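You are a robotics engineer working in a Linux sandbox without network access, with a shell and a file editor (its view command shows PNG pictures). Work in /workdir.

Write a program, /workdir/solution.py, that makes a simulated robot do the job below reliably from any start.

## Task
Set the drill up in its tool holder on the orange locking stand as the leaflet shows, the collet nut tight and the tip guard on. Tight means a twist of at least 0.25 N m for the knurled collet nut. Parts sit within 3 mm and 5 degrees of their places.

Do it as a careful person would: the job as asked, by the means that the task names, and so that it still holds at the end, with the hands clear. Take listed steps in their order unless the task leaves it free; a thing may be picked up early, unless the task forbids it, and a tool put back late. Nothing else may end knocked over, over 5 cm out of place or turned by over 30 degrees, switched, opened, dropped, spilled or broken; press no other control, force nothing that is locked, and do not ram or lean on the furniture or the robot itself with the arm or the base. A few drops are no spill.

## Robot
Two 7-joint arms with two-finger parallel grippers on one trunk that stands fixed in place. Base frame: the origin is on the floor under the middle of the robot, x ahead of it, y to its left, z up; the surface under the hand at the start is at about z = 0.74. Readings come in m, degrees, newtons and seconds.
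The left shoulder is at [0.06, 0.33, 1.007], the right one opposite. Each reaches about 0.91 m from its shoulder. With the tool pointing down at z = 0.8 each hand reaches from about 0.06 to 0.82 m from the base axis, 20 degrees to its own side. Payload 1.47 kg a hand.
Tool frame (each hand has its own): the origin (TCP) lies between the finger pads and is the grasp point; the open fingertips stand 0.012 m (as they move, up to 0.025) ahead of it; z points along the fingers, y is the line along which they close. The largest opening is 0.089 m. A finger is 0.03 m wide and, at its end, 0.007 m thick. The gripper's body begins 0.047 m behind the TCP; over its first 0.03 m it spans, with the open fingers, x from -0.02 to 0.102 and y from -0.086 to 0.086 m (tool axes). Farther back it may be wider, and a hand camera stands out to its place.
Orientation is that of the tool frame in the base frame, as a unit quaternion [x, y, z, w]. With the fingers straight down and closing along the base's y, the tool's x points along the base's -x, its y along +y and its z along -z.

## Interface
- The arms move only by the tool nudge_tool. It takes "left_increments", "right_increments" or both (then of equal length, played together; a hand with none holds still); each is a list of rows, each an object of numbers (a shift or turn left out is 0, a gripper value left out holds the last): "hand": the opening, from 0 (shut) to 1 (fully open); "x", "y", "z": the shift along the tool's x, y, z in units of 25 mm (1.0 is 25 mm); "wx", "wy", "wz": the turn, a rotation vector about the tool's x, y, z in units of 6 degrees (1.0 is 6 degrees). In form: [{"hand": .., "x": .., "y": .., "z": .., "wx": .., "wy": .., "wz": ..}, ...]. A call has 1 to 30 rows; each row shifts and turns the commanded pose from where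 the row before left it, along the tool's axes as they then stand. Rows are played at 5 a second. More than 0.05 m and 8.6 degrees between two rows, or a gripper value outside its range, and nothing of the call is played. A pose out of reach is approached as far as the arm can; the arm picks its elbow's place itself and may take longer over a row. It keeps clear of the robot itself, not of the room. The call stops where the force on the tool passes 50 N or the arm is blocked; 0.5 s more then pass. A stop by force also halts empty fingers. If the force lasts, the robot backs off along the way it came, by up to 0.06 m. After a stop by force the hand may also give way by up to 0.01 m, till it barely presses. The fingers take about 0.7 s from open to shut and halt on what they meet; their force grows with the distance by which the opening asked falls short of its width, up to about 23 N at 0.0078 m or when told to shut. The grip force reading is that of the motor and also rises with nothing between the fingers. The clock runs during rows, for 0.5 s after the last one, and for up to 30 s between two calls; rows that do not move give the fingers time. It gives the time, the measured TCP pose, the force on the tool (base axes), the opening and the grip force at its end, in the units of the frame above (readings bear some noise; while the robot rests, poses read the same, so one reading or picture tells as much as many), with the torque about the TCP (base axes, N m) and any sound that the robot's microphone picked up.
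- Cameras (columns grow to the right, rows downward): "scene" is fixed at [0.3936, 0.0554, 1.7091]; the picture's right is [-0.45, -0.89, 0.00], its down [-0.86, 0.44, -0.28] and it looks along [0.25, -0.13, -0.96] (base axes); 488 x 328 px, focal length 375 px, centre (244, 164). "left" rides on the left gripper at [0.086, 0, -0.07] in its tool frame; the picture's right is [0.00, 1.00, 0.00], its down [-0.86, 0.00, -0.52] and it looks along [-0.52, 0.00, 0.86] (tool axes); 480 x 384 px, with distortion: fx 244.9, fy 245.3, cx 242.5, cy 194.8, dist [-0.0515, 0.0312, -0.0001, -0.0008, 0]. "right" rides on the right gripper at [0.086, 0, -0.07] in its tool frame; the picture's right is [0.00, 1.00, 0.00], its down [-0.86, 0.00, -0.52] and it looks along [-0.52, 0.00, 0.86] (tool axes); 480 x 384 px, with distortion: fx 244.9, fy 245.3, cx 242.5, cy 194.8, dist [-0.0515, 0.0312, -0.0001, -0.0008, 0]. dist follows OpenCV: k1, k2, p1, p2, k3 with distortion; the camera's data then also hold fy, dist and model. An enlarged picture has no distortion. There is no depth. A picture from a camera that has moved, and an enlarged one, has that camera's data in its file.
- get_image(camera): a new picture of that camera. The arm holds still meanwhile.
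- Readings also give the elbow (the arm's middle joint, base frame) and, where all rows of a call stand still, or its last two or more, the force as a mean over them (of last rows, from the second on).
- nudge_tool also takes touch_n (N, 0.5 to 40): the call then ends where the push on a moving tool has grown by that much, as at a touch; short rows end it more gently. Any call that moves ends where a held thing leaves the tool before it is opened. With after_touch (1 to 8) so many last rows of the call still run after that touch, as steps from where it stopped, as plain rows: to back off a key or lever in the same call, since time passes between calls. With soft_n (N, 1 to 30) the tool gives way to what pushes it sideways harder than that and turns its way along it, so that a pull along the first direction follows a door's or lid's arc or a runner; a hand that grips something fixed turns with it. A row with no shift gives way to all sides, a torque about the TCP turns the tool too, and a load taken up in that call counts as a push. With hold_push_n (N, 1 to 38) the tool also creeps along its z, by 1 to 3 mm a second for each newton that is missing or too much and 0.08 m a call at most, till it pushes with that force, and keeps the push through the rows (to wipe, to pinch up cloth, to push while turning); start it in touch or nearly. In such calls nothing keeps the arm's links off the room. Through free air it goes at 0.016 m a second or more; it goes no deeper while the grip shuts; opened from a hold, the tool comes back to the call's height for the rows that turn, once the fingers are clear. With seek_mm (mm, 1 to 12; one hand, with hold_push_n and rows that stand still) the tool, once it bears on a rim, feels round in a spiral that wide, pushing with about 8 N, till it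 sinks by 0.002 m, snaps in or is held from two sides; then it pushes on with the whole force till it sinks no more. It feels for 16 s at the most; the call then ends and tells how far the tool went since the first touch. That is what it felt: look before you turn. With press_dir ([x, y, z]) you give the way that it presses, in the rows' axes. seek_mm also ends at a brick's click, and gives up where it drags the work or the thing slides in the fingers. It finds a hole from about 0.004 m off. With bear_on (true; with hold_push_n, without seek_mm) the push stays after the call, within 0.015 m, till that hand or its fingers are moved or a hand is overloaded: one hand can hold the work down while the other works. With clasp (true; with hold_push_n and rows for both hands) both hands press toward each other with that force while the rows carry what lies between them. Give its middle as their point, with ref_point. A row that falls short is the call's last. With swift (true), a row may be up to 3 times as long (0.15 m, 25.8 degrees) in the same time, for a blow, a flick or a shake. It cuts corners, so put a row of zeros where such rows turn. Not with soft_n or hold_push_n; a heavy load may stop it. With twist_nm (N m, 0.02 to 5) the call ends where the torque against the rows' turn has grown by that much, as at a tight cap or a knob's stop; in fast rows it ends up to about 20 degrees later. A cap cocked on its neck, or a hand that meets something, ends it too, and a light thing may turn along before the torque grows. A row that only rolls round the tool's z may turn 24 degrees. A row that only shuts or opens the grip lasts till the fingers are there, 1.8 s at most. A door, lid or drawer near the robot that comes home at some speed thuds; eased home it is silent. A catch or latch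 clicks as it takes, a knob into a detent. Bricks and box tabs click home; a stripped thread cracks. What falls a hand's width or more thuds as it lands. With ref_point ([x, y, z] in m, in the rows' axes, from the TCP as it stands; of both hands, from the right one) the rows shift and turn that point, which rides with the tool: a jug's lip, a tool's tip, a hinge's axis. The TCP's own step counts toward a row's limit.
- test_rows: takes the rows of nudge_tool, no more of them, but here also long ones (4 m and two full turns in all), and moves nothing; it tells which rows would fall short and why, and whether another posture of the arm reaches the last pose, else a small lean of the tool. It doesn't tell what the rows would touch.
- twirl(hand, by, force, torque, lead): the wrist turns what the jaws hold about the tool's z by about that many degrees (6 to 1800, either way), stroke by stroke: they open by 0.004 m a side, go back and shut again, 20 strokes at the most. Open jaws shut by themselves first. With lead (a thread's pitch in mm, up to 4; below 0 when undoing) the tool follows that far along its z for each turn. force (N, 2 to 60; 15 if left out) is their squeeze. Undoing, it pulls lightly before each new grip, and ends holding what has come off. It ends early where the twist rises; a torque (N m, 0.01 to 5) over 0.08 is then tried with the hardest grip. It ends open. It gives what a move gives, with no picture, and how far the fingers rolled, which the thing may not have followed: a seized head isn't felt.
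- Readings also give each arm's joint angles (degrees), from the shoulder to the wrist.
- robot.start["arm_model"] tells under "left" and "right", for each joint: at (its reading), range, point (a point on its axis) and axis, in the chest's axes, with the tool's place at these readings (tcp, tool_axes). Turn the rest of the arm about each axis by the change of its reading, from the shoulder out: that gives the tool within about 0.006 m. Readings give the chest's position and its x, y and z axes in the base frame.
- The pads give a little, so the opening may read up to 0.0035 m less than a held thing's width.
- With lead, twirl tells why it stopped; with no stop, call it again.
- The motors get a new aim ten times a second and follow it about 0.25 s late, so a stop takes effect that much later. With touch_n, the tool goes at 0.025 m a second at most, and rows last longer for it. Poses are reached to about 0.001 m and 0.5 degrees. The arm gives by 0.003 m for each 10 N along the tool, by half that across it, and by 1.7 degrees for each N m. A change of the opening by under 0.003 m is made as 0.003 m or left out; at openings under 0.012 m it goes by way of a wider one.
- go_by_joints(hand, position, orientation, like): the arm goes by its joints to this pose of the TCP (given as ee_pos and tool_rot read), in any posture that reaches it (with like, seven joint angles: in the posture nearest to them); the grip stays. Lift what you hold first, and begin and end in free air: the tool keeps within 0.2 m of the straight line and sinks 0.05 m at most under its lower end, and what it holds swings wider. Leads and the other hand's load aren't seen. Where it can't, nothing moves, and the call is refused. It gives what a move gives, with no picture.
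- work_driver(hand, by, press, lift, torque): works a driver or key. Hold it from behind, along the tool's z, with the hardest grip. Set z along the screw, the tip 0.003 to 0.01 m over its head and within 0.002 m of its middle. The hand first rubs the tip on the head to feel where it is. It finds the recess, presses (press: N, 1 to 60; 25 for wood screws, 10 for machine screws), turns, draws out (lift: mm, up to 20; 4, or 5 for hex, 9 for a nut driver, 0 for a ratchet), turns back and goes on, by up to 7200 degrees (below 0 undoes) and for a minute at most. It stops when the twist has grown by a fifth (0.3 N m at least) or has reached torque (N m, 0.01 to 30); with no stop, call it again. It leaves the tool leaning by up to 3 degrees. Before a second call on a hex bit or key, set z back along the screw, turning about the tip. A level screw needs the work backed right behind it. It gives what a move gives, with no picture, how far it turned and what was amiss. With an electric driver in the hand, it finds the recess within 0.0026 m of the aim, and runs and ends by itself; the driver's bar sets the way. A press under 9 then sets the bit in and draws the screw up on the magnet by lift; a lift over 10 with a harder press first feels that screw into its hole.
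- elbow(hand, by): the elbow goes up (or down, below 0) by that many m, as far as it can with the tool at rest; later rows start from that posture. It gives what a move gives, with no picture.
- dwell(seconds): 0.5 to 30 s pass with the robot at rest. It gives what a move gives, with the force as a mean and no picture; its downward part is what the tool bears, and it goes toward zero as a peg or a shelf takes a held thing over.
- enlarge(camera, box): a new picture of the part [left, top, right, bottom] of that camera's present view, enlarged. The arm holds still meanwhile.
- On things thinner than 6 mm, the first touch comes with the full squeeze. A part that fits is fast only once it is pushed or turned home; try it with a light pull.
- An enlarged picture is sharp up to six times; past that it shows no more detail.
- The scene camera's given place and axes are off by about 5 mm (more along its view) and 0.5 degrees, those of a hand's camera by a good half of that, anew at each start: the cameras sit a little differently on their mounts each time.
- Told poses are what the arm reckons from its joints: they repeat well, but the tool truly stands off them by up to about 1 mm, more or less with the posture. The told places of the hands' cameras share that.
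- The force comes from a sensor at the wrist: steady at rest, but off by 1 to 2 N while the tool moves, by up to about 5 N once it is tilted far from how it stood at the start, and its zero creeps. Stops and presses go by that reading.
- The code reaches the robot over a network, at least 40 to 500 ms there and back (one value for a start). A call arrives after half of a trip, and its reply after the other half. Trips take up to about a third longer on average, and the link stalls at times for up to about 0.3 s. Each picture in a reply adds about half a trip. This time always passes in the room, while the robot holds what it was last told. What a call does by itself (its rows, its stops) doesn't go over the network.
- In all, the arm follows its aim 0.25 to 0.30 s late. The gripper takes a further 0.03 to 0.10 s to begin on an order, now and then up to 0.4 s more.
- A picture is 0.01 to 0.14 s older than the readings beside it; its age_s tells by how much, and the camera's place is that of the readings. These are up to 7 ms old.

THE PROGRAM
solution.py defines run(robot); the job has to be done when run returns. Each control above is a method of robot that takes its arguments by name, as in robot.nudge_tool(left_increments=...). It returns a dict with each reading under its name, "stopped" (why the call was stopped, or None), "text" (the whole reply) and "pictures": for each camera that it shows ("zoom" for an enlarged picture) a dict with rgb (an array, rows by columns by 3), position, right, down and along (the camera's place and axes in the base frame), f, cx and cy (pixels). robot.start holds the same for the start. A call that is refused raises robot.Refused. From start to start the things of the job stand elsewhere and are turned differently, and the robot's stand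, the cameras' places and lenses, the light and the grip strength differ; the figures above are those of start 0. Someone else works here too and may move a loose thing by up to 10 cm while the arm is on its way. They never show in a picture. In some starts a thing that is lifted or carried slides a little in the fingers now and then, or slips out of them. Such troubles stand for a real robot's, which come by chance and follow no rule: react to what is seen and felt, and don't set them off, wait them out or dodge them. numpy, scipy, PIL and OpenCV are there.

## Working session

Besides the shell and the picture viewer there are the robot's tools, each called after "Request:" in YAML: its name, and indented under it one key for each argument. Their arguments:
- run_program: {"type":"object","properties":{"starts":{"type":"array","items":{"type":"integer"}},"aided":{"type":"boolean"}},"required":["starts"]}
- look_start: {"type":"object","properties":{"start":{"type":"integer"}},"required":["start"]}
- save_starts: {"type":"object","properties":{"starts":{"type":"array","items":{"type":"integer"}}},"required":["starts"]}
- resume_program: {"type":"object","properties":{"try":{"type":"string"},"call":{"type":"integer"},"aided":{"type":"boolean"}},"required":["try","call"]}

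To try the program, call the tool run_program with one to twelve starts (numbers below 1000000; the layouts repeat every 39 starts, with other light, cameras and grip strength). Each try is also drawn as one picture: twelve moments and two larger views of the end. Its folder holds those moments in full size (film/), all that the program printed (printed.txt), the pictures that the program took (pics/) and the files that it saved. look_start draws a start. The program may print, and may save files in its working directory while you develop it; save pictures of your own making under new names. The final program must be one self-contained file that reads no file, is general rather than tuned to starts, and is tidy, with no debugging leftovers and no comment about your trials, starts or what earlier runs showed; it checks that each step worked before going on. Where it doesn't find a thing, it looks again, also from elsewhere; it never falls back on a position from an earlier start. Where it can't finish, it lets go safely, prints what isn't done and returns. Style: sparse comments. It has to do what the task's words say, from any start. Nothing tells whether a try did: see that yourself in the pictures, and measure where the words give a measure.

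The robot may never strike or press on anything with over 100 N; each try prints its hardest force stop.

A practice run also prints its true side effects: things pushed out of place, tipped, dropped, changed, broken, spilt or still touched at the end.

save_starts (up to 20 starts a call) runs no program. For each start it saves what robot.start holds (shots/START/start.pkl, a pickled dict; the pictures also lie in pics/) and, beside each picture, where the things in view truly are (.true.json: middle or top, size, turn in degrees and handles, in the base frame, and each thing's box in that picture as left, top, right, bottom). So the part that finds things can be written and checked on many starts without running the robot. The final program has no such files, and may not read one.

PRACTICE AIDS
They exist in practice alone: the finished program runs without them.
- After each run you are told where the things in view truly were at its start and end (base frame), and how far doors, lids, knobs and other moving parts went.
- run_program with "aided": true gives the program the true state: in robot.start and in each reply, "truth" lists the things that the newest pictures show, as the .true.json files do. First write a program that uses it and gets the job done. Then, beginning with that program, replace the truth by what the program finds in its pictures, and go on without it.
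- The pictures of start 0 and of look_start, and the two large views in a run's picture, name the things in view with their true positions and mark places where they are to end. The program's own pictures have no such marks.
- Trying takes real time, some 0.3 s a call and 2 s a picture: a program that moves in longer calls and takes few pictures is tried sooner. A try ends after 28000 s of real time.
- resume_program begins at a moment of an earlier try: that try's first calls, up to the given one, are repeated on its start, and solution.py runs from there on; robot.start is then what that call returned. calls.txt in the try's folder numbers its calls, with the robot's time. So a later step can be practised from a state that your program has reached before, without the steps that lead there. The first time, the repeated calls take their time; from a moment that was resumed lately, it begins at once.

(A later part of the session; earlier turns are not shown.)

```bash
cd /workdir; cat src/c_vision.py
```

```text
# ---------------------------------------------------------------- vision

WORK_AREA = ((150, 960), (-620, 620))
PLAIN, SURE, DOUBTFUL = 0.45, 0.33, 0.18


def mosaic(tiles):
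    """One evenly exposed picture from overlapping enlargements of the same view."""
    focal = tiles[0]["f"]
    spans = [(np.array([(0, 0), t["rgb"].shape[1::-1]]) - (t["cx"], t["cy"])) * focal / t["f"] for t in tiles]
    low, high = np.min(spans, (0, 1)), np.max(spans, (0, 1))
    size = tuple(int(n) for n in high - low)
    whole, filled = np.zeros(size[::-1] + (3,), np.float32), np.zeros(size[::-1], bool)
    for tile, span in zip(tiles, spans):
        scale = focal / tile["f"]
        warp = np.c_[scale * np.eye(2), span[0] - low + (scale - 1) / 2]
        part = cv2.warpAffine(tile["rgb"].astype(np.float32), warp, size, borderMode=cv2.BORDER_REPLICATE)
        covered = cv2.warpAffine(np.ones(tile["rgb"].shape[:2], np.float32), warp, size) > 0.5
        shared = covered & filled
        if shared.any():
            part *= np.median((whole[shared].sum(1) + 3) / (part[shared].sum(1) + 3))
        whole[covered & ~filled] = part[covered & ~filled]
        filled |= covered
    nearest = ndimage.distance_transform_edt(~filled, return_distances=False, return_indices=True)
    return dict(tiles[0], rgb=whole[tuple(nearest)], cx=-low[0], cy=-low[1])


def table_tint(rgb):
    logs = np.log(cv2.blur(rgb.astype(np.float32), (5, 5))[::4, ::4].reshape(-1, 3) + 3)
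    red, blue = (logs[:, ::2] - logs[:, 1:2]).T
    green = (red < -0.08) & (blue < 0.03) & (blue > -0.5)
    return np.array([np.median(red[green]), np.median(blue[green])])


class View:
    """An undistorted picture, its camera's pose (x right, y down) and the fingers that stand before it."""

    def __init__(self, picture, pose, tint, blockers=()):
        self.rgb = picture["rgb"].astype(np.float32)
        self.focal = picture["f"]
        self.centre = np.array([picture["cx"], picture["cy"]]) - 0.5
        self.size = np.array(self.rgb.shape[1::-1])
        self.pose, self.eye, self.blockers = pose, pose[:3, 3], list(blockers)
        self.colours = self._classify(tint)

    def _classify(self, tint):
        """Gives each pixel a bit for every colour that it may have, judged against the table top."""
        logs = np.log(cv2.GaussianBlur(self.rgb, (0, 0), 1) + 3)
        red, blue = np.moveaxis(logs[..., ::2] - logs[..., 1:2] - tint, 2, 0)
        green, light = np.hypot(red, blue) < 0.08, logs.mean(2)
        light -= np.median(light[green] if green.mean() > 0.01 else light)
        grey = (red > 0.09) & (red < 0.55) & (blue > -0.05) & (blue < 0.35)
        free, table = np.ones(green.shape, np.uint8), np.zeros(green.shape, np.uint8)
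        patches = cv2.findNonZero(cv2.erode(green.astype(np.uint8), np.ones((9, 9))))
        if patches is not None:
            cv2.fillConvexPoly(table, cv2.convexHull(patches), 1)
        for thing in self.blockers:
            for low, high, _ in thing.shape.boxes:
                corners = self.project(carry(thing.pose, lattice(*zip(low, high))))
                cv2.fillConvexPoly(free, cv2.convexHull(corners.astype(np.int32)), 0)
        classes = {ANY: free, OVER_TABLE: table, GREEN: green,
                   ORANGE: (red > 0.7) & (blue < -0.05),
                   RED: (red > 0.8) & (blue > -0.05),
                   YELLOW: (red > 0.2) & (red < 0.7) & (blue < -0.45),
                   BLUE: (red < 0) & (blue > 0.35),
                   DARK: (light < -0.6) & (abs(red - 0.25) < 0.4) & (abs(blue - 0.08) < 0.33) | grey & (light < 0),
                   STEEL: grey & (light > -0.6),
                   WHITE: grey & (light > 0.2)}
        return sum(marks.astype(np.int16) << colour for colour, marks in classes.items()) * free

    def has(self, colour):
        return self.colours >> colour & 1 > 0

    def project(self, points):
        local = (points - self.eye) @ self.pose[:3, :3]
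        return self.centre + self.focal * local[..., :2] / np.maximum(local[..., 2:], 1)

    def holds(self, pixels):
        u, v = pixels[..., 0], pixels[..., 1]
        return (u > 1) & (v > 1) & (u < self.size[0] - 2) & (v < self.size[1] - 2)

    def index(self, pixels):
        index = np.clip(pixels + 0.5, 0, self.size - 1).astype(int)
        return index[..., 1], index[..., 0]

    def shows(self, points, colours, within=ANY):
        """Which points lie in the free part of the picture, and which of those have the colour given."""
        pixels = self.project(points)
        bits = self.colours[self.index(pixels)]
        inside = self.holds(pixels) & (bits >> within & 1 > 0)
        return inside, inside & (bits >> colours & 1 > 0)

    @lru_cache(maxsize=7)
    def field(self, blur):
        """Edge strength, 0 to 1, as a complex number with twice the angle of the edge's normal."""
        dy, dx = np.gradient(cv2.GaussianBlur(self.rgb, (0, 0), blur), axis=(0, 1))
        xx, xy, yy = (np.einsum("ijk,ijk->ij", a, b) for a, b in ((dx, dx), (dx, dy), (dy, dy)))
        energy = xx + yy
        floor = 8 * np.percentile(energy[::4, ::4], 35) + 0.05 / blur ** 2
        scale = 1.5 / (energy + 2 * cv2.GaussianBlur(energy, (0, 0), 2.5 * blur) + floor)
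        return ((xx - yy + 2j * xy) * scale).astype(np.complex64)


class Outline:
    """The edges of things that one view should show, and how motions of the things would shift them."""

    def __init__(self, things, view, others, motions):
        points, directions = [], []
        for thing in things:
            spacing = max(1.5, thing.shape.radius / 40)
            own = thing.shape.edges(carry(inverse(thing.pose), view.eye), spacing)
            points.append(carry(thing.pose, own[0]))
            directions.append(own[1] @ thing.pose[:3, :3].T)
        points, directions = np.vstack(points), np.vstack(directions)
        seen = view.holds(view.project(points))
        seen[seen] = in_sight(points[seen], view.eye, [*things, *others, *view.blockers])
        self.view, self.points = view, points[seen]
        self.pixels = view.project(self.points)
        self.normals = unit(view.project(self.points + 0.1 * directions[seen]) - self.pixels) @ [[0, 1], [-1, 0]]
        self.phases = (self.normals @ [1, -1j]) ** 2
        self.scale = view.focal / np.linalg.norm(things[0].middle - view.eye)
        self.flow = np.stack([view.project(carry(m(0.1), self.points)) - self.pixels for m in motions]) / 0.1
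        self.slopes = np.sum(self.flow * self.normals, -1) / self.scale

    def response(self, offsets, blur):
        field = self.view.field(max(1.0, round(2 * blur * self.scale) / 2))
        return (field[self.view.index(self.pixels + offsets)] * self.phases).real


def slide(axis):
    return lambda amount: shift(axis * amount)


def swing(point, axis):
    return lambda amount: turn_about(point, axis, amount)


def combine(motions, amounts):
    return np.linalg.multi_dot([np.eye(4)] + [motion(amount) for motion, amount in zip(motions, amounts)])


def fit_edges(things, views, motions, spans, others=(), sigmas=None):
    """The motion of the things that lays their edges best on the views, and the share of edges then matched."""
    spans = np.array(spans, float)
    sigmas = 2 * np.maximum(spans, 1) if sigmas is None else np.array(sigmas, float)
    amounts = np.zeros(len(motions))

    def outlines():
        placed = [thing.moved(combine(motions, amounts)) for thing in things]
        return [o for o in (Outline(placed, view, others, motions) for view in views) if len(o.points) > 5]

    found = outlines()
    if not found:
        return np.eye(4), 0.0
    travels = 2 * spans * np.sqrt(np.mean(np.hstack([o.slopes for o in found]) ** 2, 1))
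    step = max(0.6, (np.prod(np.maximum(travels, 1)) / 3000) ** (1 / max(1, np.count_nonzero(spans))))
    tries = lattice(*[np.linspace(-s, s, 2 * int(t / step / 2 + 0.5) + 1) if t > step else [0]
                      for s, t in zip(spans, travels)])
    scores = sum(np.concatenate([o.response(np.tensordot(chunk, o.flow, 1), step).sum(1)
                                 for chunk in np.array_split(tries, 1 + len(tries) // 500)]) for o in found)
    amounts = tries[np.argmax(scores / sum(len(o.points) for o in found) - 0.01 * np.sum((tries / sigmas) ** 2, 1))]

    offsets = steps(-3, 3, 0.1)[:, None]
    for window in (1.2 * step, 0.5):
        found = outlines()
        if not found:
            return np.eye(4), 0.0
        slopes = np.hstack([o.slopes for o in found]).T
        strength = np.hstack([o.response(offsets[..., None] * o.normals * o.scale, window / 2) for o in found])
        change = np.zeros(len(motions))
        for _ in range(12):
            pull = np.maximum(strength, 0) ** 3 * np.exp(-0.5 * ((offsets - slopes @ change) / window) ** 2)
            weights = pull.sum(0) / (pull.sum(0) + 1)
            targets = (pull * offsets).sum(0) / (pull.sum(0) + 1e-9)
            change = np.linalg.solve(slopes.T * weights @ slopes + np.diag(sigmas ** -2),
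                                     slopes.T @ (weights * targets) - amounts / sigmas ** 2)
        amounts = amounts + change
    near = np.abs(offsets - slopes @ change) < 0.35
    return combine(motions, amounts), float(np.mean(np.where(near, strength, -1).max(0).clip(-0.3, 1)))


def painted(shape):
    points, normals, colours = shape.skin(shape.radius / 12)
    return points[colours != ANY], normals[colours != ANY], colours[colours != ANY]


def main_colour(shape):
    return YELLOW if shape is DRILL else np.bincount(painted(shape)[2]).argmax()


def telling(normals, colours, rays):
    """How much each patch tells when seen along the rays. Steel that mirrors the table tells nothing."""
    facing = np.maximum(np.sum(normals * rays, -1), 0)
    return facing * ((colours != STEEL) | (2 * facing * normals[:, 2] > rays[..., 2] + 0.1))


def colour_match(thing, view, others):
    """The share of the thing's visible surface that has its colour, and the share of it that is in view."""
    points, normals, colours = painted(thing.shape)
    points, normals = carry(thing.pose, points), normals @ thing.pose[:3, :3].T
    facing = telling(normals, colours, unit(view.eye - points)) * in_sight(points, view.eye, [thing])
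    clear = facing * in_sight(points, view.eye, others)
    inside, right = view.shows(points, colours)
    return clear @ right / max(clear @ inside, 1e-6), clear @ inside / max(facing.sum(), 1e-6)


def blending(thing, view):
    """The share of a band round the thing's outline that has the thing's own colour."""
    pixels = view.project(carry(thing.pose, thing.shape.skin(thing.shape.radius / 12)[0]))
    hull = np.zeros(view.size[::-1], np.uint8)
    cv2.fillConvexPoly(hull, cv2.convexHull(pixels.astype(np.int32)), 1)
    apart = cv2.distanceTransform(1 - hull, cv2.DIST_L2, 3) * np.linalg.norm(thing.middle - view.eye) / view.focal
    band = (apart > 2.5) & (apart < 7) & view.has(ANY)
    return np.count_nonzero(band & view.has(main_colour(thing.shape))) / max(np.count_nonzero(band), 1)


def backed(thing, view, others):
    """The share of the thing that has a known thing of its own colour behind it."""
    points = carry(thing.pose, thing.shape.skin(thing.shape.radius / 5)[0])
    probes = points + steps(0, 70, 2)[:, None, None] * unit(points - view.eye)
    alike = [other for other in others if main_colour(other.shape) == main_colour(thing.shape)]
    return np.mean(clearance(probes, alike, 3).min(0) < 2)


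def bare_table(thing, view):
    inside, green = view.shows(carry(thing.pose, painted(thing.shape)[0]), GREEN)
    return green.sum() > 0.7 * inside.sum()


def colour_peaks(shape, rest, spins, view, area):
    """Poses on the table, best first, at which the shape's colours show and its surroundings differ."""
    step = np.clip(shape.radius / 12, 3, 10)
    points, normals, colours = painted(shape)
    main = main_colour(shape)
    shuffle = np.random.default_rng(0).permutation
    thing, points, normals = Thing(shape, rest), carry(rest, points), normals @ rest[:3, :3].T
    upper = normals[:, 2] > np.where(colours == STEEL, 0.6, -0.2)
    upper = shuffle(np.flatnonzero(upper & in_sight(points + normals, points + 500 * Z, [thing])))
    halo = (points[::3, None] + 2 * step * turn(Z, np.arange(0, 360, 45))[:, :3, 0]).reshape(-1, 3)
    halo[:, 2] = TABLE
    halo = shuffle(halo[clearance(halo[:, None] + steps(0, 90, 6)[:, None] * Z, [thing]).min(1) > step])
    halo[::2, 2] = np.median(points[upper, 2])
    grid = lattice(steps(*area[0], step), steps(*area[1], step), [0])
    apart = ndimage.distance_transform_edt(~ndimage.binary_erosion(view.has(main) & view.has(OVER_TABLE)))
    reach = (shape.radius / 2 + 20) * view.focal / (view.eye[2] - TABLE)
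    grid, peaks = grid[apart[view.index(view.project(grid + TABLE * Z))] < reach], []
    for spin in turn(Z, spins):
        cells = grid
        for count, keep in ((16, 1000), (160, 6000 // len(spins) // 4)):
            chosen = upper[:count]
            rays = unit(view.eye - cells - thing.middle)[:, None]
            weights = telling(carry(spin, normals[chosen]), colours[chosen], rays)
            inside, right = view.shows(cells[:, None] + carry(spin, points[chosen]), colours[chosen], OVER_TABLE)
            scores = (weights * right).sum(1) / ((weights * inside).sum(1) + 0.3 * weights.sum(1) + 1e-6)
            around, same = view.shows(cells[:, None] + carry(spin, halo[:count]), main)
            scores -= (same.sum(1) + 0.5) / (around.sum(1) + 1)
            best = np.argsort(-scores)[:keep]
            cells, scores = cells[best], scores[best]
        peaks += [(score, shift(cell) @ spin @ rest) for score, cell in zip(scores, cells) if score > 0]
    return [pose for _, pose in sorted(peaks, key=lambda peak: -peak[0])]


def sureness_of(thing, edges, view, others):
    colour, visible = colour_match(thing, view, others)
    return max(edges, 0) * min(1.0, colour / 0.75) ** 2 * min(1.0, visible / 0.6) ** 0.5


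def fit_loose(thing, view, others, motions, spans, sigmas=None):
    motion, edges = fit_edges([thing], [view], motions, spans, others, sigmas)
    thing = thing.moved(motion)
    distinct = min(1.0, 1.15 - blending(thing, view)) * min(1.0, 1.3 - backed(thing, view, others))
    return thing, distinct * sureness_of(thing, edges, view, others)


def refine(thing, view, others, span, may_turn=True):
    """The thing moved along the table to where the view shows it, and how sure that is."""
    motions, spans = [slide(X), slide(Y)], [span, span]
    if may_turn and (abs(thing.pose[2, 2]) < 0.99 or thing.shape.boxes):
        motions.append(swing(thing.middle, Z))
        spans.append(np.degrees(span / thing.shape.radius) + 2)
    return fit_loose(thing, view, others, motions, spans)


def search(shape, rest, spins, view, others, doubts=(), area=WORK_AREA):
    """The likeliest place of a shape in the view, and how sure that is. doubts: places that deceived before."""
    def clashes(pose, depth):
        gaps = clearance(carry(pose, skin), others)
        return gaps.min() < -depth or np.mean(gaps < 1) > 0.4

    best, tried, skin = (None, 0.0), [], shape.skin(shape.radius / 5)[0]
    for pose in colour_peaks(shape, rest, spins, view, area):
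        points, ray = carry(pose, skin), view.eye - pose[:3, 3]
        if any(np.linalg.norm(points - old, axis=1).mean() < shape.radius / 4 for old in tried):
            continue
        perches = (shift(rise * ray / ray[2]) @ pose for rise in (0, 7, 14))   # it may lie on a stand's foot
        pose = next((perch for perch in perches if not clashes(perch, 5)), None)
        if pose is None or not in_sight(carry(pose, skin[::5]), view.eye, others).any():
            continue
        tried.append(points)
        thing, sureness = refine(Thing(shape, pose), view, others, max(7, shape.radius / 8))
        trusted = sureness * 0.5 ** sum(np.linalg.norm(thing.middle - doubt) < 15 for doubt in doubts)
        if sureness > DOUBTFUL and trusted > best[1] and not clashes(thing.pose, 7):
            best = thing, trusted
        if len(tried) * best[1] > 1 and best[1] > SURE or len(tried) == 12:
            break
    return best


def surest(finds):
    return max(finds, key=lambda find: find[1])


def settled(thing, eye, others):
    """The thing moved along the line of sight till it rests on the table or on what is under it."""
    offsets = steps(-40, 20, 0.5)[:, None] * unit(thing.middle - eye)
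    points = carry(thing.pose, thing.shape.skin(thing.shape.radius / 8)[0]) + offsets[:, None]
    above = points[..., 2].min(1) > TABLE
    free = above & (clearance(points, others).min(1) > -1.5)
    fitting = np.flatnonzero(free if free.any() else above)
    return thing.moved(shift(offsets[fitting[-1]])) if len(fitting) else thing


def leaning(thing, view, others):
    """The best fit of a part that may lean on something."""
    finds = []
    for tilts in lattice([0, -14, 14], [0, -14, 14]):
        tipping = [swing(thing.middle, axis) for axis in thing.pose[:3, :2].T]
        start = settled(thing.moved(combine(tipping, tilts)), view.eye, others)
        motions = [slide(X), slide(Y), *(swing(start.middle, axis) for axis in start.pose[:3, :2].T)]
        finds.append(fit_loose(start, view, others, [*motions, slide(unit(view.eye - start.middle))],
                               [4, 4, 7, 7, 0], [9, 9, 9, 9, 3]))
    return refine(settled(surest(finds)[0], view.eye, others), view, others, 2)


def examine(guess, view, others):
    """How a part lies near the place guessed, seen from close by, and how sure that is."""
    shape, ways = guess.shape, rests(guess.shape)
    best = refine(guess, view, others, 9)
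    if best[1] < PLAIN or guess.pose[2, 2] < 0.99 and shape is not HOLDER:
        area = [(middle - 45, middle + 45) for middle in guess.middle[:2]]
        finds = [best] + [search(shape, rest, spins, view, others, area=area) for rest, spins in ways]
        finds = [(thing, sureness) for thing, sureness in finds if thing]
        finds += [refine(thing.moved(turn_about(thing.middle, Z, 180)), view, others, 5)
                  for thing, _ in finds if abs(thing.pose[2, 2]) < 0.5]
        best = surest([(best[0], 1.03 * best[1])] + finds)
        other = leaning(best[0], view, others)
        best = other if other[1] > 1.15 * best[1] else best
    return best


def find_leaflet(views):
    """The leaflet, from the straight line along which its white face meets the table; None if there is none."""
    def seen(points, colour):
        return np.any([view.shows(points, colour)[1] for view in views], 0)

    across, along = steps(350, 1100, 3), steps(-800, 800, 10)
    grid, best = lattice(across, along, [TABLE]).reshape(len(across), len(along), 3), (12, None)
    for spin in turn(Z, steps(-60, 60, 1.5)):
        white, green = seen(carry(spin, grid), WHITE), seen(carry(spin, grid), GREEN)
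        evidence = 1.0 * (white[3:] & green[:-3]) - (green[3:] & ~white[3:])
        scores = ndimage.convolve1d(evidence, np.ones(int(2 * LEAFLET.high[1] / 10)), mode="constant")
        cell = np.unravel_index(scores.argmax(), scores.shape)
        if scores[cell] > best[0]:
            best = scores[cell], Thing(LEAFLET, spin @ shift(grid[cell] + 4.5 * X) @ turn(Y, LEAFLET_LEAN))
    if best[1]:
        motions = [slide(X), slide(Y), swing(best[1].pose[:3, 3], Z)]
        return best[1].moved(fit_edges([best[1]], views, motions, [5, 12, 1])[0])
```

```bash
cd /workdir; cat src/d_arm.py src/e_plan.py
```

```text
# ---------------------------------------------------------------- the arms

FULL_OPENING = 88.8
DOWNWARD = turn(X, 180)
UPPER_ARM, FOREARM, WRIST = np.array([[52.5, 0, 293], [-77.5, 0, 342.5], [-76, 0, 246.8]])
FLANGE = np.diag([-1.0, -1, 1])


def fingertip(opening):
    """How far the fingertips stand ahead of the TCP."""
    return np.sqrt(55 ** 2 - (opening / 2 - 9) ** 2) - 30


def pad_outlines(opening):
    phi = np.radians([0, 30, 60, 90])
    corner = np.c_[11.65 + 3 * np.cos(phi), 15.75 + 3 * np.sin(phi)]
    rim = np.vstack([corner, corner[::-1] * [-1, 1], -corner, corner[::-1] * [1, -1], corner[:1]])
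    return Shape(marks=[[(x, side * opening / 2, fingertip(opening) - 18.75 + z) for x, z in rim] for side in (-1, 1)])


def fingers(opening):
    y, z = opening / 2 + 0.3, fingertip(opening)
    return Shape(boxes=mirrored(((-15.5, y, z - 39), (15.5, y + 7, z), DARK),
                                ((-8.5, y, z - 46), (8.5, y + 13.5, z - 9), DARK),
                                ((-15, y, z - 60), (15, y + 17, z - 40), DARK)))


@lru_cache(maxsize=64)
def hand_spheres(opening):
    """Rows of x, y, z, radius that fill the gripper and its camera, in the tool frame."""
    y, z = opening / 2, fingertip(opening)
    corner = [0] + [np.interp(opening, (12, 46, 89), values) for values in ((53, 66, 80), (-43, -46, -60))] + [10]
    side = np.vstack([lattice(steps(-11.7, 11.7, 4), [y + 3.5], [z - 3.3, z - 7.5], [3.5]),
                      lattice([-12, 12], [y + 3.5], steps(z - 13, z - 36, 6), [3.5]),
                      lattice([-2.5, 2.5], [y + 7], steps(z - 15, z - 39, 6), [7]),
                      lattice([-8, 0, 8], [y + 9], [z - 46], [9]),
                      np.linspace([0, y + 14, z - 48, 10], corner, 4),
                      np.linspace(corner, [0, 45, -95, 12], 5)[1:],
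                      lattice([-4, 14], [8, 24, 38], [-63], [19]),
                      [(0, 24, -95, 35), (0, 14, -125, 43)]])
    return np.vstack([side, side * [1, -1, 1, 1], [(-42, 0, -95, 23), (-42, 0, -110, 23), (94, 0, -82, 25)],
                      np.linspace([40, 0, -119, 11], [80, 0, -92, 11], 5),
                      lattice([0], [0], steps(-160, -280, 30), [46])])


def about_z(radians):
    c, s, zero = np.cos(radians), np.sin(radians), np.zeros_like(radians)
    return np.stack([c, -s, zero, s, c, zero, zero, zero, zero + 1], -1).reshape(np.shape(radians) + (3, 3))


def about_y(radians):
    c, s, zero = np.cos(radians), np.sin(radians), np.zeros_like(radians)
    return np.stack([c, zero, s, zero, zero + 1, zero, -s, zero, c], -1).reshape(np.shape(radians) + (3, 3))


class Kinematics:
    def __init__(self, hand, start):
        self.side = 1 if hand == "left" else -1
        self.shoulder = 1000 * np.array(start["chest position"]) + (60, 330 * self.side, 0)
        self.signs = np.array([-self.side, 1] * 3 + [-self.side])
        self.limits = np.array([(-175, 175), (-116, 118), (-175, 175), (35, 181), (-175, 175), (-95, 178), (-175, 175)])

    def forward(self, joints):
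        """Tool poses for rows of joint angles, and spheres that fill the links."""
        q = np.radians(np.atleast_2d(joints) * self.signs).T
        upper = about_z(q[0]) @ about_y(q[1]) @ about_z(q[2])
        lower = upper @ about_y(q[3])
        last = lower @ about_z(q[4]) @ about_y(q[5])
        elbow = self.shoulder + upper @ UPPER_ARM
        wrist = elbow + lower @ FOREARM
        tools = shift(wrist + last @ WRIST)
        tools[:, :3, :3] = last @ about_z(q[6]) @ FLANGE
        links = np.concatenate([np.linspace(elbow, wrist, 8), [(self.shoulder + elbow) / 2]]).swapaxes(0, 1)
        return tools, np.concatenate([links, np.full(links.shape[:2] + (1,), 62)], -1)

    def postures(self, tool):
        """All postures that reach a tool pose, swept over the last joint, and their elbows' heights."""
        q7 = np.radians(np.arange(-168, 169, 1.5))
        last = tool[:3, :3] @ FLANGE @ about_z(-q7)
        reach = tool[:3, 3] - last @ WRIST - self.shoulder
        a, b = np.linalg.norm(UPPER_ARM), np.linalg.norm(FOREARM)
        bend = (np.sum(reach ** 2, 1) - a * a - b * b) / (2 * a * b)
        q4 = np.arccos(bend.clip(-1, 1)) + np.arctan2(*UPPER_ARM[::2]) - np.arctan2(*FOREARM[::2])
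        inner, outer = about_y(-q4) @ UPPER_ARM + FOREARM, np.einsum("nji,nj->ni", last, reach)
        valid = (abs(bend) < 1) & (abs(outer[:, 1]) < abs(inner[:, 0]))
        q7, q4, last, inner, outer = (np.concatenate([v[valid]] * 4) for v in (q7, q4, last, inner, outer))
        q5, half = np.arcsin(-outer[:, 1] / inner[:, 0]), valid.sum()
        q5[2 * half:] = np.pi - q5[2 * half:]
        q6 = np.arctan2(inner[:, 0] * np.cos(q5), inner[:, 2]) - np.arctan2(outer[:, 0], outer[:, 2])
        upper = last @ about_y(-q6) @ about_z(-q5) @ about_y(-q4)
        k = np.repeat([1, -1, 1, -1], half)
        q1, q3 = np.arctan2(k * upper[:, 1, 2], k * upper[:, 0, 2]), np.arctan2(k * upper[:, 2, 1], -k * upper[:, 2, 0])
        q = np.degrees(np.c_[q1, k * np.arccos(upper[:, 2, 2].clip(-1, 1)), q3, q4, q5, q6, q7]) * self.signs
        q = (q + 180) % 360 - 180
        free = ((q > self.limits[:, 0] + 5) & (q < self.limits[:, 1] - 5)).all(1)
        return q[free], (upper @ UPPER_ARM)[free, 2]

    def easiest(self, tool, like=None):
        """The most relaxed posture for a tool pose and its cost, with the way there from the posture like."""
        q, height = self.postures(tool)
        if not len(q):
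            return None, np.inf
        strain = (((q[:, 2] / 70) ** 2 + (q[:, 4] / 120) ** 2 + (q[:, 0] / 150) ** 2 + (q[:, 6] / 150) ** 2
                   + (np.maximum(0, abs(q[:, 6]) - 140) / 20) ** 2 + (np.maximum(0, 60 - q[:, 3]) / 15) ** 2)
                  + (300 - height) / 300 + 0.5 * (q[:, 5] < 0))
        strain += max(0, 350 - tool[0, 3]) * max(0, 100 - tool[1, 3] * self.side) / 5000
        if like is not None:
            strain += np.linalg.norm((q - like) / ([100] * 6 + [300]), axis=1)
        return q[np.argmin(strain)], strain.min()

    def nearest(self, tool, like, within=45):
        q, _ = self.postures(tool)
        if not len(q):
            return None
        q = q[np.argmin(np.sum((q - like) ** 2, 1))]
        return q if np.abs(q - like).max() < within else None


class Trouble(Exception):
    """A step did not go as planned."""


class Dropped(Trouble):
    pass


class Arm:
    """One arm with its gripper and camera, and what it holds."""

    def __init__(self, robot, hand, readings):
        self.robot, self.hand, self.readings = robot, hand, readings
        self.kinematics = Kinematics(hand, robot.start)
        self.lens = carry(inverse(self.pose), 1000 * np.array(robot.start["pictures"][hand]["position"]))
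        self.camera = robot.start["pictures"][hand]
        self.camera_axes = self.pose[:3, :3].T @ np.c_[self.camera["right"], self.camera["down"], self.camera["along"]]
        self.tint = None
        self.part, self.held = None, None
        self.aimed = None   # where the last move was to end, unless it was stopped

    def read(self, name):
        return np.array(self.readings[f"{self.hand}_{name}"], float)

    @property
    def pose(self):
        pose = shift(1000 * self.read("ee_pos"))
        pose[:3, :3] = Rotation.from_quat(self.read("tool_rot")).as_matrix()
        return pose

    @property
    def joints(self):
        return self.read("joint angles")

    @property
    def opening(self):
        return 1000 * float(self.read("grip_width"))

    @property
    def load(self):
        return Thing(self.part.shape, self.pose @ self.held)

    def call(self, control, **arguments):
        reply = getattr(self.robot, control)(**arguments)
        self.readings.update(reply)
        if reply["stopped"]:
            self.aimed = None
        if self.part and (self.opening < self.part.width / 2 or "left the tool" in (reply["stopped"] or "")):
            part, self.part = self.part, None
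            raise Dropped(f"the {part.name} left the fingers")
        return reply

    def nudge(self, rows, **options):
        return self.call("nudge_tool", **{f"{self.hand}_increments": rows}, **options)

    def grip(self, opening):
        if opening == 0 or abs(opening - self.opening) > 1:
            self.nudge([{"hand": min(1.0, opening / FULL_OPENING)}])

    def line(self, goal, pace=20, **options):
        """Moves the tool straight to a pose; tells why it stopped short, if it did."""
        on_course = self.aimed is not None and self.miss(self.aimed) < 3
        offset = inverse(halfway(self.aimed, self.pose) if on_course else self.pose) @ goal
        twist = Rotation.from_matrix(offset[:3, :3]).as_rotvec(degrees=True)
        count = min(30, 1 + int(max(np.linalg.norm(offset[:3, 3]) / pace, np.linalg.norm(twist) / 5)))
        axes = Rotation.from_rotvec(np.arange(count)[:, None] * twist / count, degrees=True)
        rows = [dict(zip(("x", "y", "z", "wx", "wy", "wz"), map(float, [*move, *(twist / count / 6)])))
                for move in axes.inv().apply(offset[:3, 3] / count / 25)]
        self.aimed = goal
        return self.nudge(rows, **options)["stopped"]

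    def miss(self, goal):
        return np.linalg.norm(goal[:3, 3] - self.pose[:3, 3]) + 0.87 * rotation_between(goal, self.pose)

    def reach(self, goal, pace=20, tolerance=4, **options):
        for _ in range(4):
            stopped = self.line(goal, pace, **options)
            if stopped:
                raise Trouble(f"the {self.hand} hand was stopped: {stopped}")
            if self.miss(goal) < tolerance:
                return
        if self.miss(goal) > max(tolerance, 2.5):
            raise Trouble(f"the {self.hand} hand fell short")

    def go(self, joints, stride=50):
        """Follows the straight line between two postures, in pieces so that it is kept closely."""
        pieces = 1 + int(np.max(np.abs(joints - self.joints) / [1, 1, 1, 1, 1.4, 1.4, 2.4]) / stride)
        postures = np.linspace(self.joints, joints, pieces + 1)[1:]
        for posture, tool in zip(postures, self.kinematics.forward(postures)[0]):
            self.aimed = None
            try:
                reply = self.call("go_by_joints", hand=self.hand, position=(tool[:3, 3] / 1000).tolist(),
                                  orientation=Rotation.from_matrix(tool[:3, :3]).as_quat().tolist(),
                                  like=posture.tolist())
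            except self.robot.Refused:
                if stride > 10:
                    self.go(posture, 10)
                else:
                    self.reach(tool, tolerance=15, touch_n=6)
                continue
            if reply["stopped"]:
                raise Trouble(f"the {self.hand} arm was stopped: {reply['stopped']}")

    def picture(self, boxes):
        self.call("dwell", seconds=0.5)
        return mosaic([self.robot.enlarge(camera=self.hand, box=[float(b) for b in box])["pictures"]["zoom"]
                       for box in boxes])

    def view(self, picture):
        camera = shift(carry(self.pose, self.lens))
        axes = np.c_[picture["right"], picture["down"], picture["along"]]
        camera[:3, :3] = Rotation.from_matrix(axes).as_matrix()
        return View(picture, camera, self.tint, [Thing(fingers(self.opening), self.pose)])

    def look_at(self, points, margin=15):
        """An enlarged view that takes in the points."""
        local = (carry(inverse(self.pose), points) - self.lens) @ self.camera_axes
        depth = np.maximum(local[:, 2:], 20)
        pixels = (self.camera["cx"], self.camera["cy"]) + self.camera["f"] * local[:, :2] / depth
        size = np.array(self.camera["rgb"].shape[1::-1], float)
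        low, high = np.clip([pixels.min(0), pixels.max(0)], 0, size)
        half = size / 2 * np.clip(np.max((high - low + 2 * margin * self.camera["f"] / depth.mean()) / size), 1 / 6, 1)
        middle = np.clip((low + high) / 2, half, size - half)
        return self.view(self.picture([[*(middle - half), *(middle + half)]]))

    def look_round(self):
        """A sharp view of all before the hand. The first one, with the open fingers in it, calibrates the camera."""
        picture = self.picture([[80 + 155 * i, 4 + 122 * j, 245 + 155 * i, 136 + 122 * j]
                                for j in range(3) for i in range(2)])
        if self.tint is None:
            self.tint = table_tint(picture["rgb"])
            self.calibrate(self.view(picture))
        return self.view(picture)

    def calibrate(self, view):
        """Corrects the camera's place on its mount from where it shows the pads."""
        def fitted(offset):
            motion, matched = fit_edges([pads.moved(shift(offset))], [view], list(map(slide, axes)), [3, 3, 4])
            return offset + motion[:3, 3], matched

        pads, axes, view.blockers = Thing(pad_outlines(self.opening), self.pose), view.pose[:3, :3].T, []
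        offset, matched = surest(map(fitted, lattice([-6, 0, 6], [-6, 0, 6], [-8, 0, 8]) @ axes))
        if matched > PLAIN:
            self.lens = self.lens - offset @ self.pose[:3, :3]

# ---------------------------------------------------------------- planning

BACK_OFF = 60
RETREAT = shift(-np.array([0, 8, 20, 38, BACK_OFF])[:, None, None] * Z)
SPINS = turn(Z, np.arange(0, 360, 10))


@dataclass
class Grasp:
    cost: float
    tool: np.ndarray   # in the part's frame


@dataclass
class Place:
    poses: np.ndarray   # of the part
    rise: float         # how far above them the hand must be able to start
    fall: float = 0     # how far above them it may let go
    costs: np.ndarray = 0

    def turned(self, spin):
        return Place(self.poses @ spin, self.rise, self.fall, self.costs)


@dataclass
class Station:
    """Where a hand takes or leaves a part."""
    cost: float
    tool: np.ndarray
    opening: float = 0
    fall: float = 0
    joints: np.ndarray = None


def pinched(part, held):
    """The heights along the part's axis that lie between the pads."""
    heights = steps(*part.band, 0.5)
    x, _, z = (carry(held, heights[:, None] * Z) - fingertip(part.width) * Z).T
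    return heights[(abs(x) < 13) & (z < -1) & (z > -35)]


@lru_cache(maxsize=None)
def grasps(part):
    """Ways of holding a part, the surest first."""
    low, high = part.band
    leans = {sign * lean for lean in (0, 8, 16, 25, 35, 45, 60, 70, 80, 90, 105, 120, 135) for sign in (1, -1)}
    found = []
    for lean, height, (bite, aside) in itertools.product(sorted(leans), np.arange(low + 2, high + 8, 3 + high // 60),
                                                         ((8, 0), (8, 7), (4, 0), (14, 0))):
        if abs(lean) < 45 and bite != 8 or abs(lean) in (0, 70, 80, 90, 105) and aside:
            continue
        pads = shift(height * Z) @ turn(Y, -lean) @ DOWNWARD @ shift([np.sign(lean) * aside, 0, bite])
        tool = pads @ shift(-fingertip(part.width) * Z)
        touching = pinched(part, inverse(tool))
        if len(touching) < 8:
            continue
        cost = 0.35 * max(0, min(high - low - 3, 22) - np.ptp(touching)) + aside / 10 + (bite < 8) * 2
        if part.shape is HOLDER:
            cost += abs(lean - 75) / 25 + touching.min() / 3 + 3 * (35 < lean < 55)
        else:
            cost += abs(lean) / 20 + abs(touching.mean() - part.shape.middle[2]) / 15
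        found.append(Grasp(cost + 5 * (lean < -30), tool))
    return sorted(found, key=lambda grasp: grasp.cost)


def room(tools, spheres, things, floor=1.5):
    """The least gap between the things and the spheres at each tool pose; -1 where they come too low."""
    centres = carry(tools, spheres[:, :3])
    gaps = np.full(centres.shape[:-2], -1.0)
    high = (centres[..., 2] - spheres[:, 3]).min(-1) > TABLE + floor
    gaps[high] = (clearance(centres[high], things) - spheres[:, 3]).min(-1)
    return gaps


def crowding(gap):
    return np.where(gap > 0.7, 40 / (1 + np.clip(gap, 0.7, 10)) ** 2 - 40 / 121, np.inf)


def body(arm, joints, opening):
    """Spheres of an arm with its hand and load, for rows of joint angles."""
    tools, links = arm.kinematics.forward(joints)
    spheres = hand_spheres(opening)
    if arm.part:
        skin = carry(arm.held, arm.part.shape.skin(7)[0])
        spheres = np.vstack([spheres, np.c_[skin, np.ones(len(skin))]])
    radii = np.broadcast_to(spheres[:, 3:], (len(tools), len(spheres), 1))
    return np.concatenate([np.concatenate([carry(tools, spheres[:, :3]), radii], -1), links], 1)


def body_gap(spheres, things, other=None):
    """The least gap of such spheres from the things, the table and another arm's spheres."""
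    gaps = np.minimum(clearance(spheres[..., :3], things, 80), spheres[..., 2] - TABLE) - spheres[..., 3]
    gaps = gaps.min(-1)
    if other is not None:
        ours, theirs = spheres[:, spheres[0, :, 3] > 8, None], other[other[:, 3] > 8]
        apart = np.linalg.norm(ours[..., :3] - theirs[:, :3], axis=-1) - ours[..., 3] - theirs[:, 3]
        gaps = np.minimum(gaps, apart.min((1, 2)) - 10)
    return gaps


def cheapest(starts, options, onward, others, bound):
    """For each arm, from its posture in starts, the best of the stations from which its hand can also go onward."""
    best, options = {}, sorted(options, key=lambda option: option.cost)
    for arm, like in starts.items():
        limit, tried = bound, set()
        for option in options:
            if option.cost >= limit:
                break
            if option.tool[:3, :3].tobytes() in tried:
                continue
            tried.add(option.tool[:3, :3].tobytes())
            joints, strain = arm.kinematics.easiest(option.tool, like)
            ends = shift(onward) @ option.tool, option.tool @ shift(-BACK_OFF * Z)
            if (option.cost + strain < limit and all(arm.kinematics.nearest(end, joints) is not None for end in ends)
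                    and body_gap(arm.kinematics.forward(joints)[1], others)[0] > 10):
                limit = option.cost + strain
                best[arm] = replace(option, cost=limit, joints=joints)
    return best


def stations(starts, part, place, held, others, bound=60):
    """The best way to take or leave a part, held thus, at a place, for each arm from its posture in starts."""
    tools = place.poses @ inverse(held)
    usable = (tools[:, 2, 2] < 0.05) & (place.costs < bound)
    tools, extras = tools[usable], np.broadcast_to(place.costs, usable.shape)[usable]
    options = []
    for fall in steps(0, place.fall, 3) if len(tools) else ():
        raised = shift(fall * Z) @ tools
        free = crowding(room(raised, hand_spheres(part.width), others)) + extras < bound
        raised = raised[free]
        lifts = shift(np.array([0, 12, 30, 55])[:, None, None] * Z)
        shut = room(lifts @ raised, hand_spheres(part.width), others).min(0)
        for opening in np.minimum((part.width + 12, part.width + 6), FULL_OPENING) if len(raised) else ():
            spheres = hand_spheres(opening)
            own = clearance(carry(RETREAT[:, 0], spheres[:, :3]), [Thing(part.shape, held)]) - spheres[:, 3]
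            gaps = np.minimum(room(raised @ RETREAT, spheres, others).min(0), shut)
            costs = crowding(gaps) + crowding(own.min()) + extras[free] + fall / 8
            options += [Station(cost, tool, opening, fall) for cost, tool in zip(costs, raised) if cost < bound]
    return cheapest(starts, options, place.rise * Z, others, bound)


@dataclass
class Plan:
    cost: float
    arm: Arm
    pick: Station
    grasp: Grasp = None
    stroke: np.ndarray = None


def plan_move(arms, part, choices, thing, goal, others, banned):
    """The best way for one hand to take the part and bring it to the goal."""
    best = None
    groups = SPINS[:, None] if part.shape is HOLDER else [SPINS]
    for grasp in choices:
        held = inverse(grasp.tool)
        for spins in groups:
            bound = (best.cost if best else 60) - grasp.cost - 1
            if bound < 1:
                return best
            poses = thing.pose @ spins
            for tool in banned:
                poses = poses[angle((poses @ grasp.tool)[:, :3, 1:3].swapaxes(1, 2), tool[:3, 1:3].T).max(1) > 12]
            picks = stations({arm: arm.joints for arm in arms}, part, Place(poses, 40), held, others, bound)
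            if not picks:
                continue
            bound += 1 - min(pick.cost for pick in picks.values())
            starts = {arm: pick.joints for arm, pick in picks.items()}
            for arm, place in stations(starts, part, goal.turned(spins[0]), held, others, bound).items():
                cost = grasp.cost + picks[arm].cost + place.cost
                if best is None or cost < best.cost:
                    best = Plan(cost, arm, picks[arm], grasp)
    return best


def plan_shove(arms, thing, spot, stroke, others):
    """The best way to push the thing at that spot by a level stroke, with the tips of the shut fingers."""
    spheres, ahead = hand_spheres(0), unit(stroke)
    heading = turn(Z, np.degrees(np.arctan2(ahead[1], ahead[0])))
    starts = shift(spot) @ heading @ shift(lattice([-14], [0, -4, 4], [0, 3]))
    slants = turn(X, steps(-30, 30, 10))[:, None] @ turn(Y, [0, -20, -40, -55, 20, 30, 45]) @ DOWNWARD
    corners = shift(-lattice([-11.7, 0, 11.7], [-3.5, 3.5], [fingertip(0) - 3.3]))
    tools = (slants.reshape(-1, 1, 4, 4) @ SPINS[::3]).reshape(-1, 1, 4, 4) @ corners
    tools = (starts[:, None] @ tools.reshape(-1, 4, 4)).reshape(-1, 4, 4)
    tools = tools[room(tools, spheres, [thing]) > 6]
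    tools = tools[room(tools, spheres, others) > 0]
    stroke = stroke + 10 * ahead
    gaps = np.minimum(room(tools @ RETREAT, spheres, [thing, *others]).min(0),
                      room(shift(np.linspace(0, stroke, 10)[:, None]) @ tools, spheres, others).min(0))
    costs = crowding(gaps) + angle(tools[:, :3, 2], -Z) / 30 + 3 * (tools[:, :3, 0] @ ahead < -0.3)
    picks = cheapest({arm: arm.joints for arm in arms}, map(Station, costs, tools), stroke, others, 60)
    plans = (Plan(pick.cost, arm, pick, stroke=stroke) for arm, pick in picks.items())
    return min(plans, key=lambda plan: plan.cost, default=None)


def shoves(thing, others, shoulders):
    """Spots and strokes that push a lying part into the open and within easy reach, the most useful first."""
    def remoteness(offset):
        return max(0, np.linalg.norm((thing.middle + offset - shoulders)[:, :2], axis=1).min() - 650) / 2

    shape, found = thing.shape, []
    skin, axis = carry(thing.pose, shape.skin(6)[0]), thing.pose[:3, 2]
    for side, veer, length in itertools.product((0, 180, 90, 270), (0, -15, 15), (45, 70, 100)):
        ahead = carry(turn(Z, side), unit(axis * [1, 1, 0]))
        spot = thing.middle - (ahead * shape.high[0] if side % 180 else axis * np.sign(axis @ ahead) * shape.length / 2)
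        stroke = carry(turn(Z, veer), length * ahead)
        gaps = clearance(skin + np.linspace(0, stroke, 10)[:, None], others, 45)
        gain = gaps[-1].mean() - gaps[0].mean() + remoteness(0) - remoteness(stroke)
        if abs(axis[2]) < 0.5 and gain > 5 and gaps.min() > min(gaps[0].min(), 0) - 2:
            found.append((length / 20 + abs(veer) / 5 - gain, spot, stroke))
    return [(spot, stroke) for _, spot, stroke in sorted(found, key=lambda option: option[0])]


def route(arm, goal, things, other, homes):
    """Postures that lead to the goal posture clear of everything; None if there are none."""
    def above(joints, height):
        tool = arm.kinematics.forward(joints)[0][0]
        inward = unit((arm.kinematics.shoulder - tool[:3, 3]) * [1, 1, 0])
        ups = (arm.kinematics.nearest(shift(height * (Z + share * inward)) @ tool, joints, 60) for share in (0, 0.5, 1))
        return [up for up in ups if up is not None][:1]

    def gap(first, last):
        postures = np.linspace(first, last, 3 + int(np.abs(last - first).max() / 2))
        gaps = body_gap(body(arm, postures, arm.opening), things, other)
        return gaps.min() - min(25, gaps[0] - 1.5, gaps[-1] - 1.5)

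    start, ways = arm.joints, []
    for middle in [[]] + [[home] for home in homes]:
        for first, last in ((0, 0), (0, 90), (90, 0), (90, 90), (180, 180)):
            way = (above(start, first) if first else []) + middle + (above(goal, last) if last else []) + [goal]
            ways.append((min(map(gap, [start] + way, way)), way))
            if ways[-1][0] >= 0:
                return way
    slack, way = max(ways, key=lambda option: option[0])
    return way if slack > -12 else None
```

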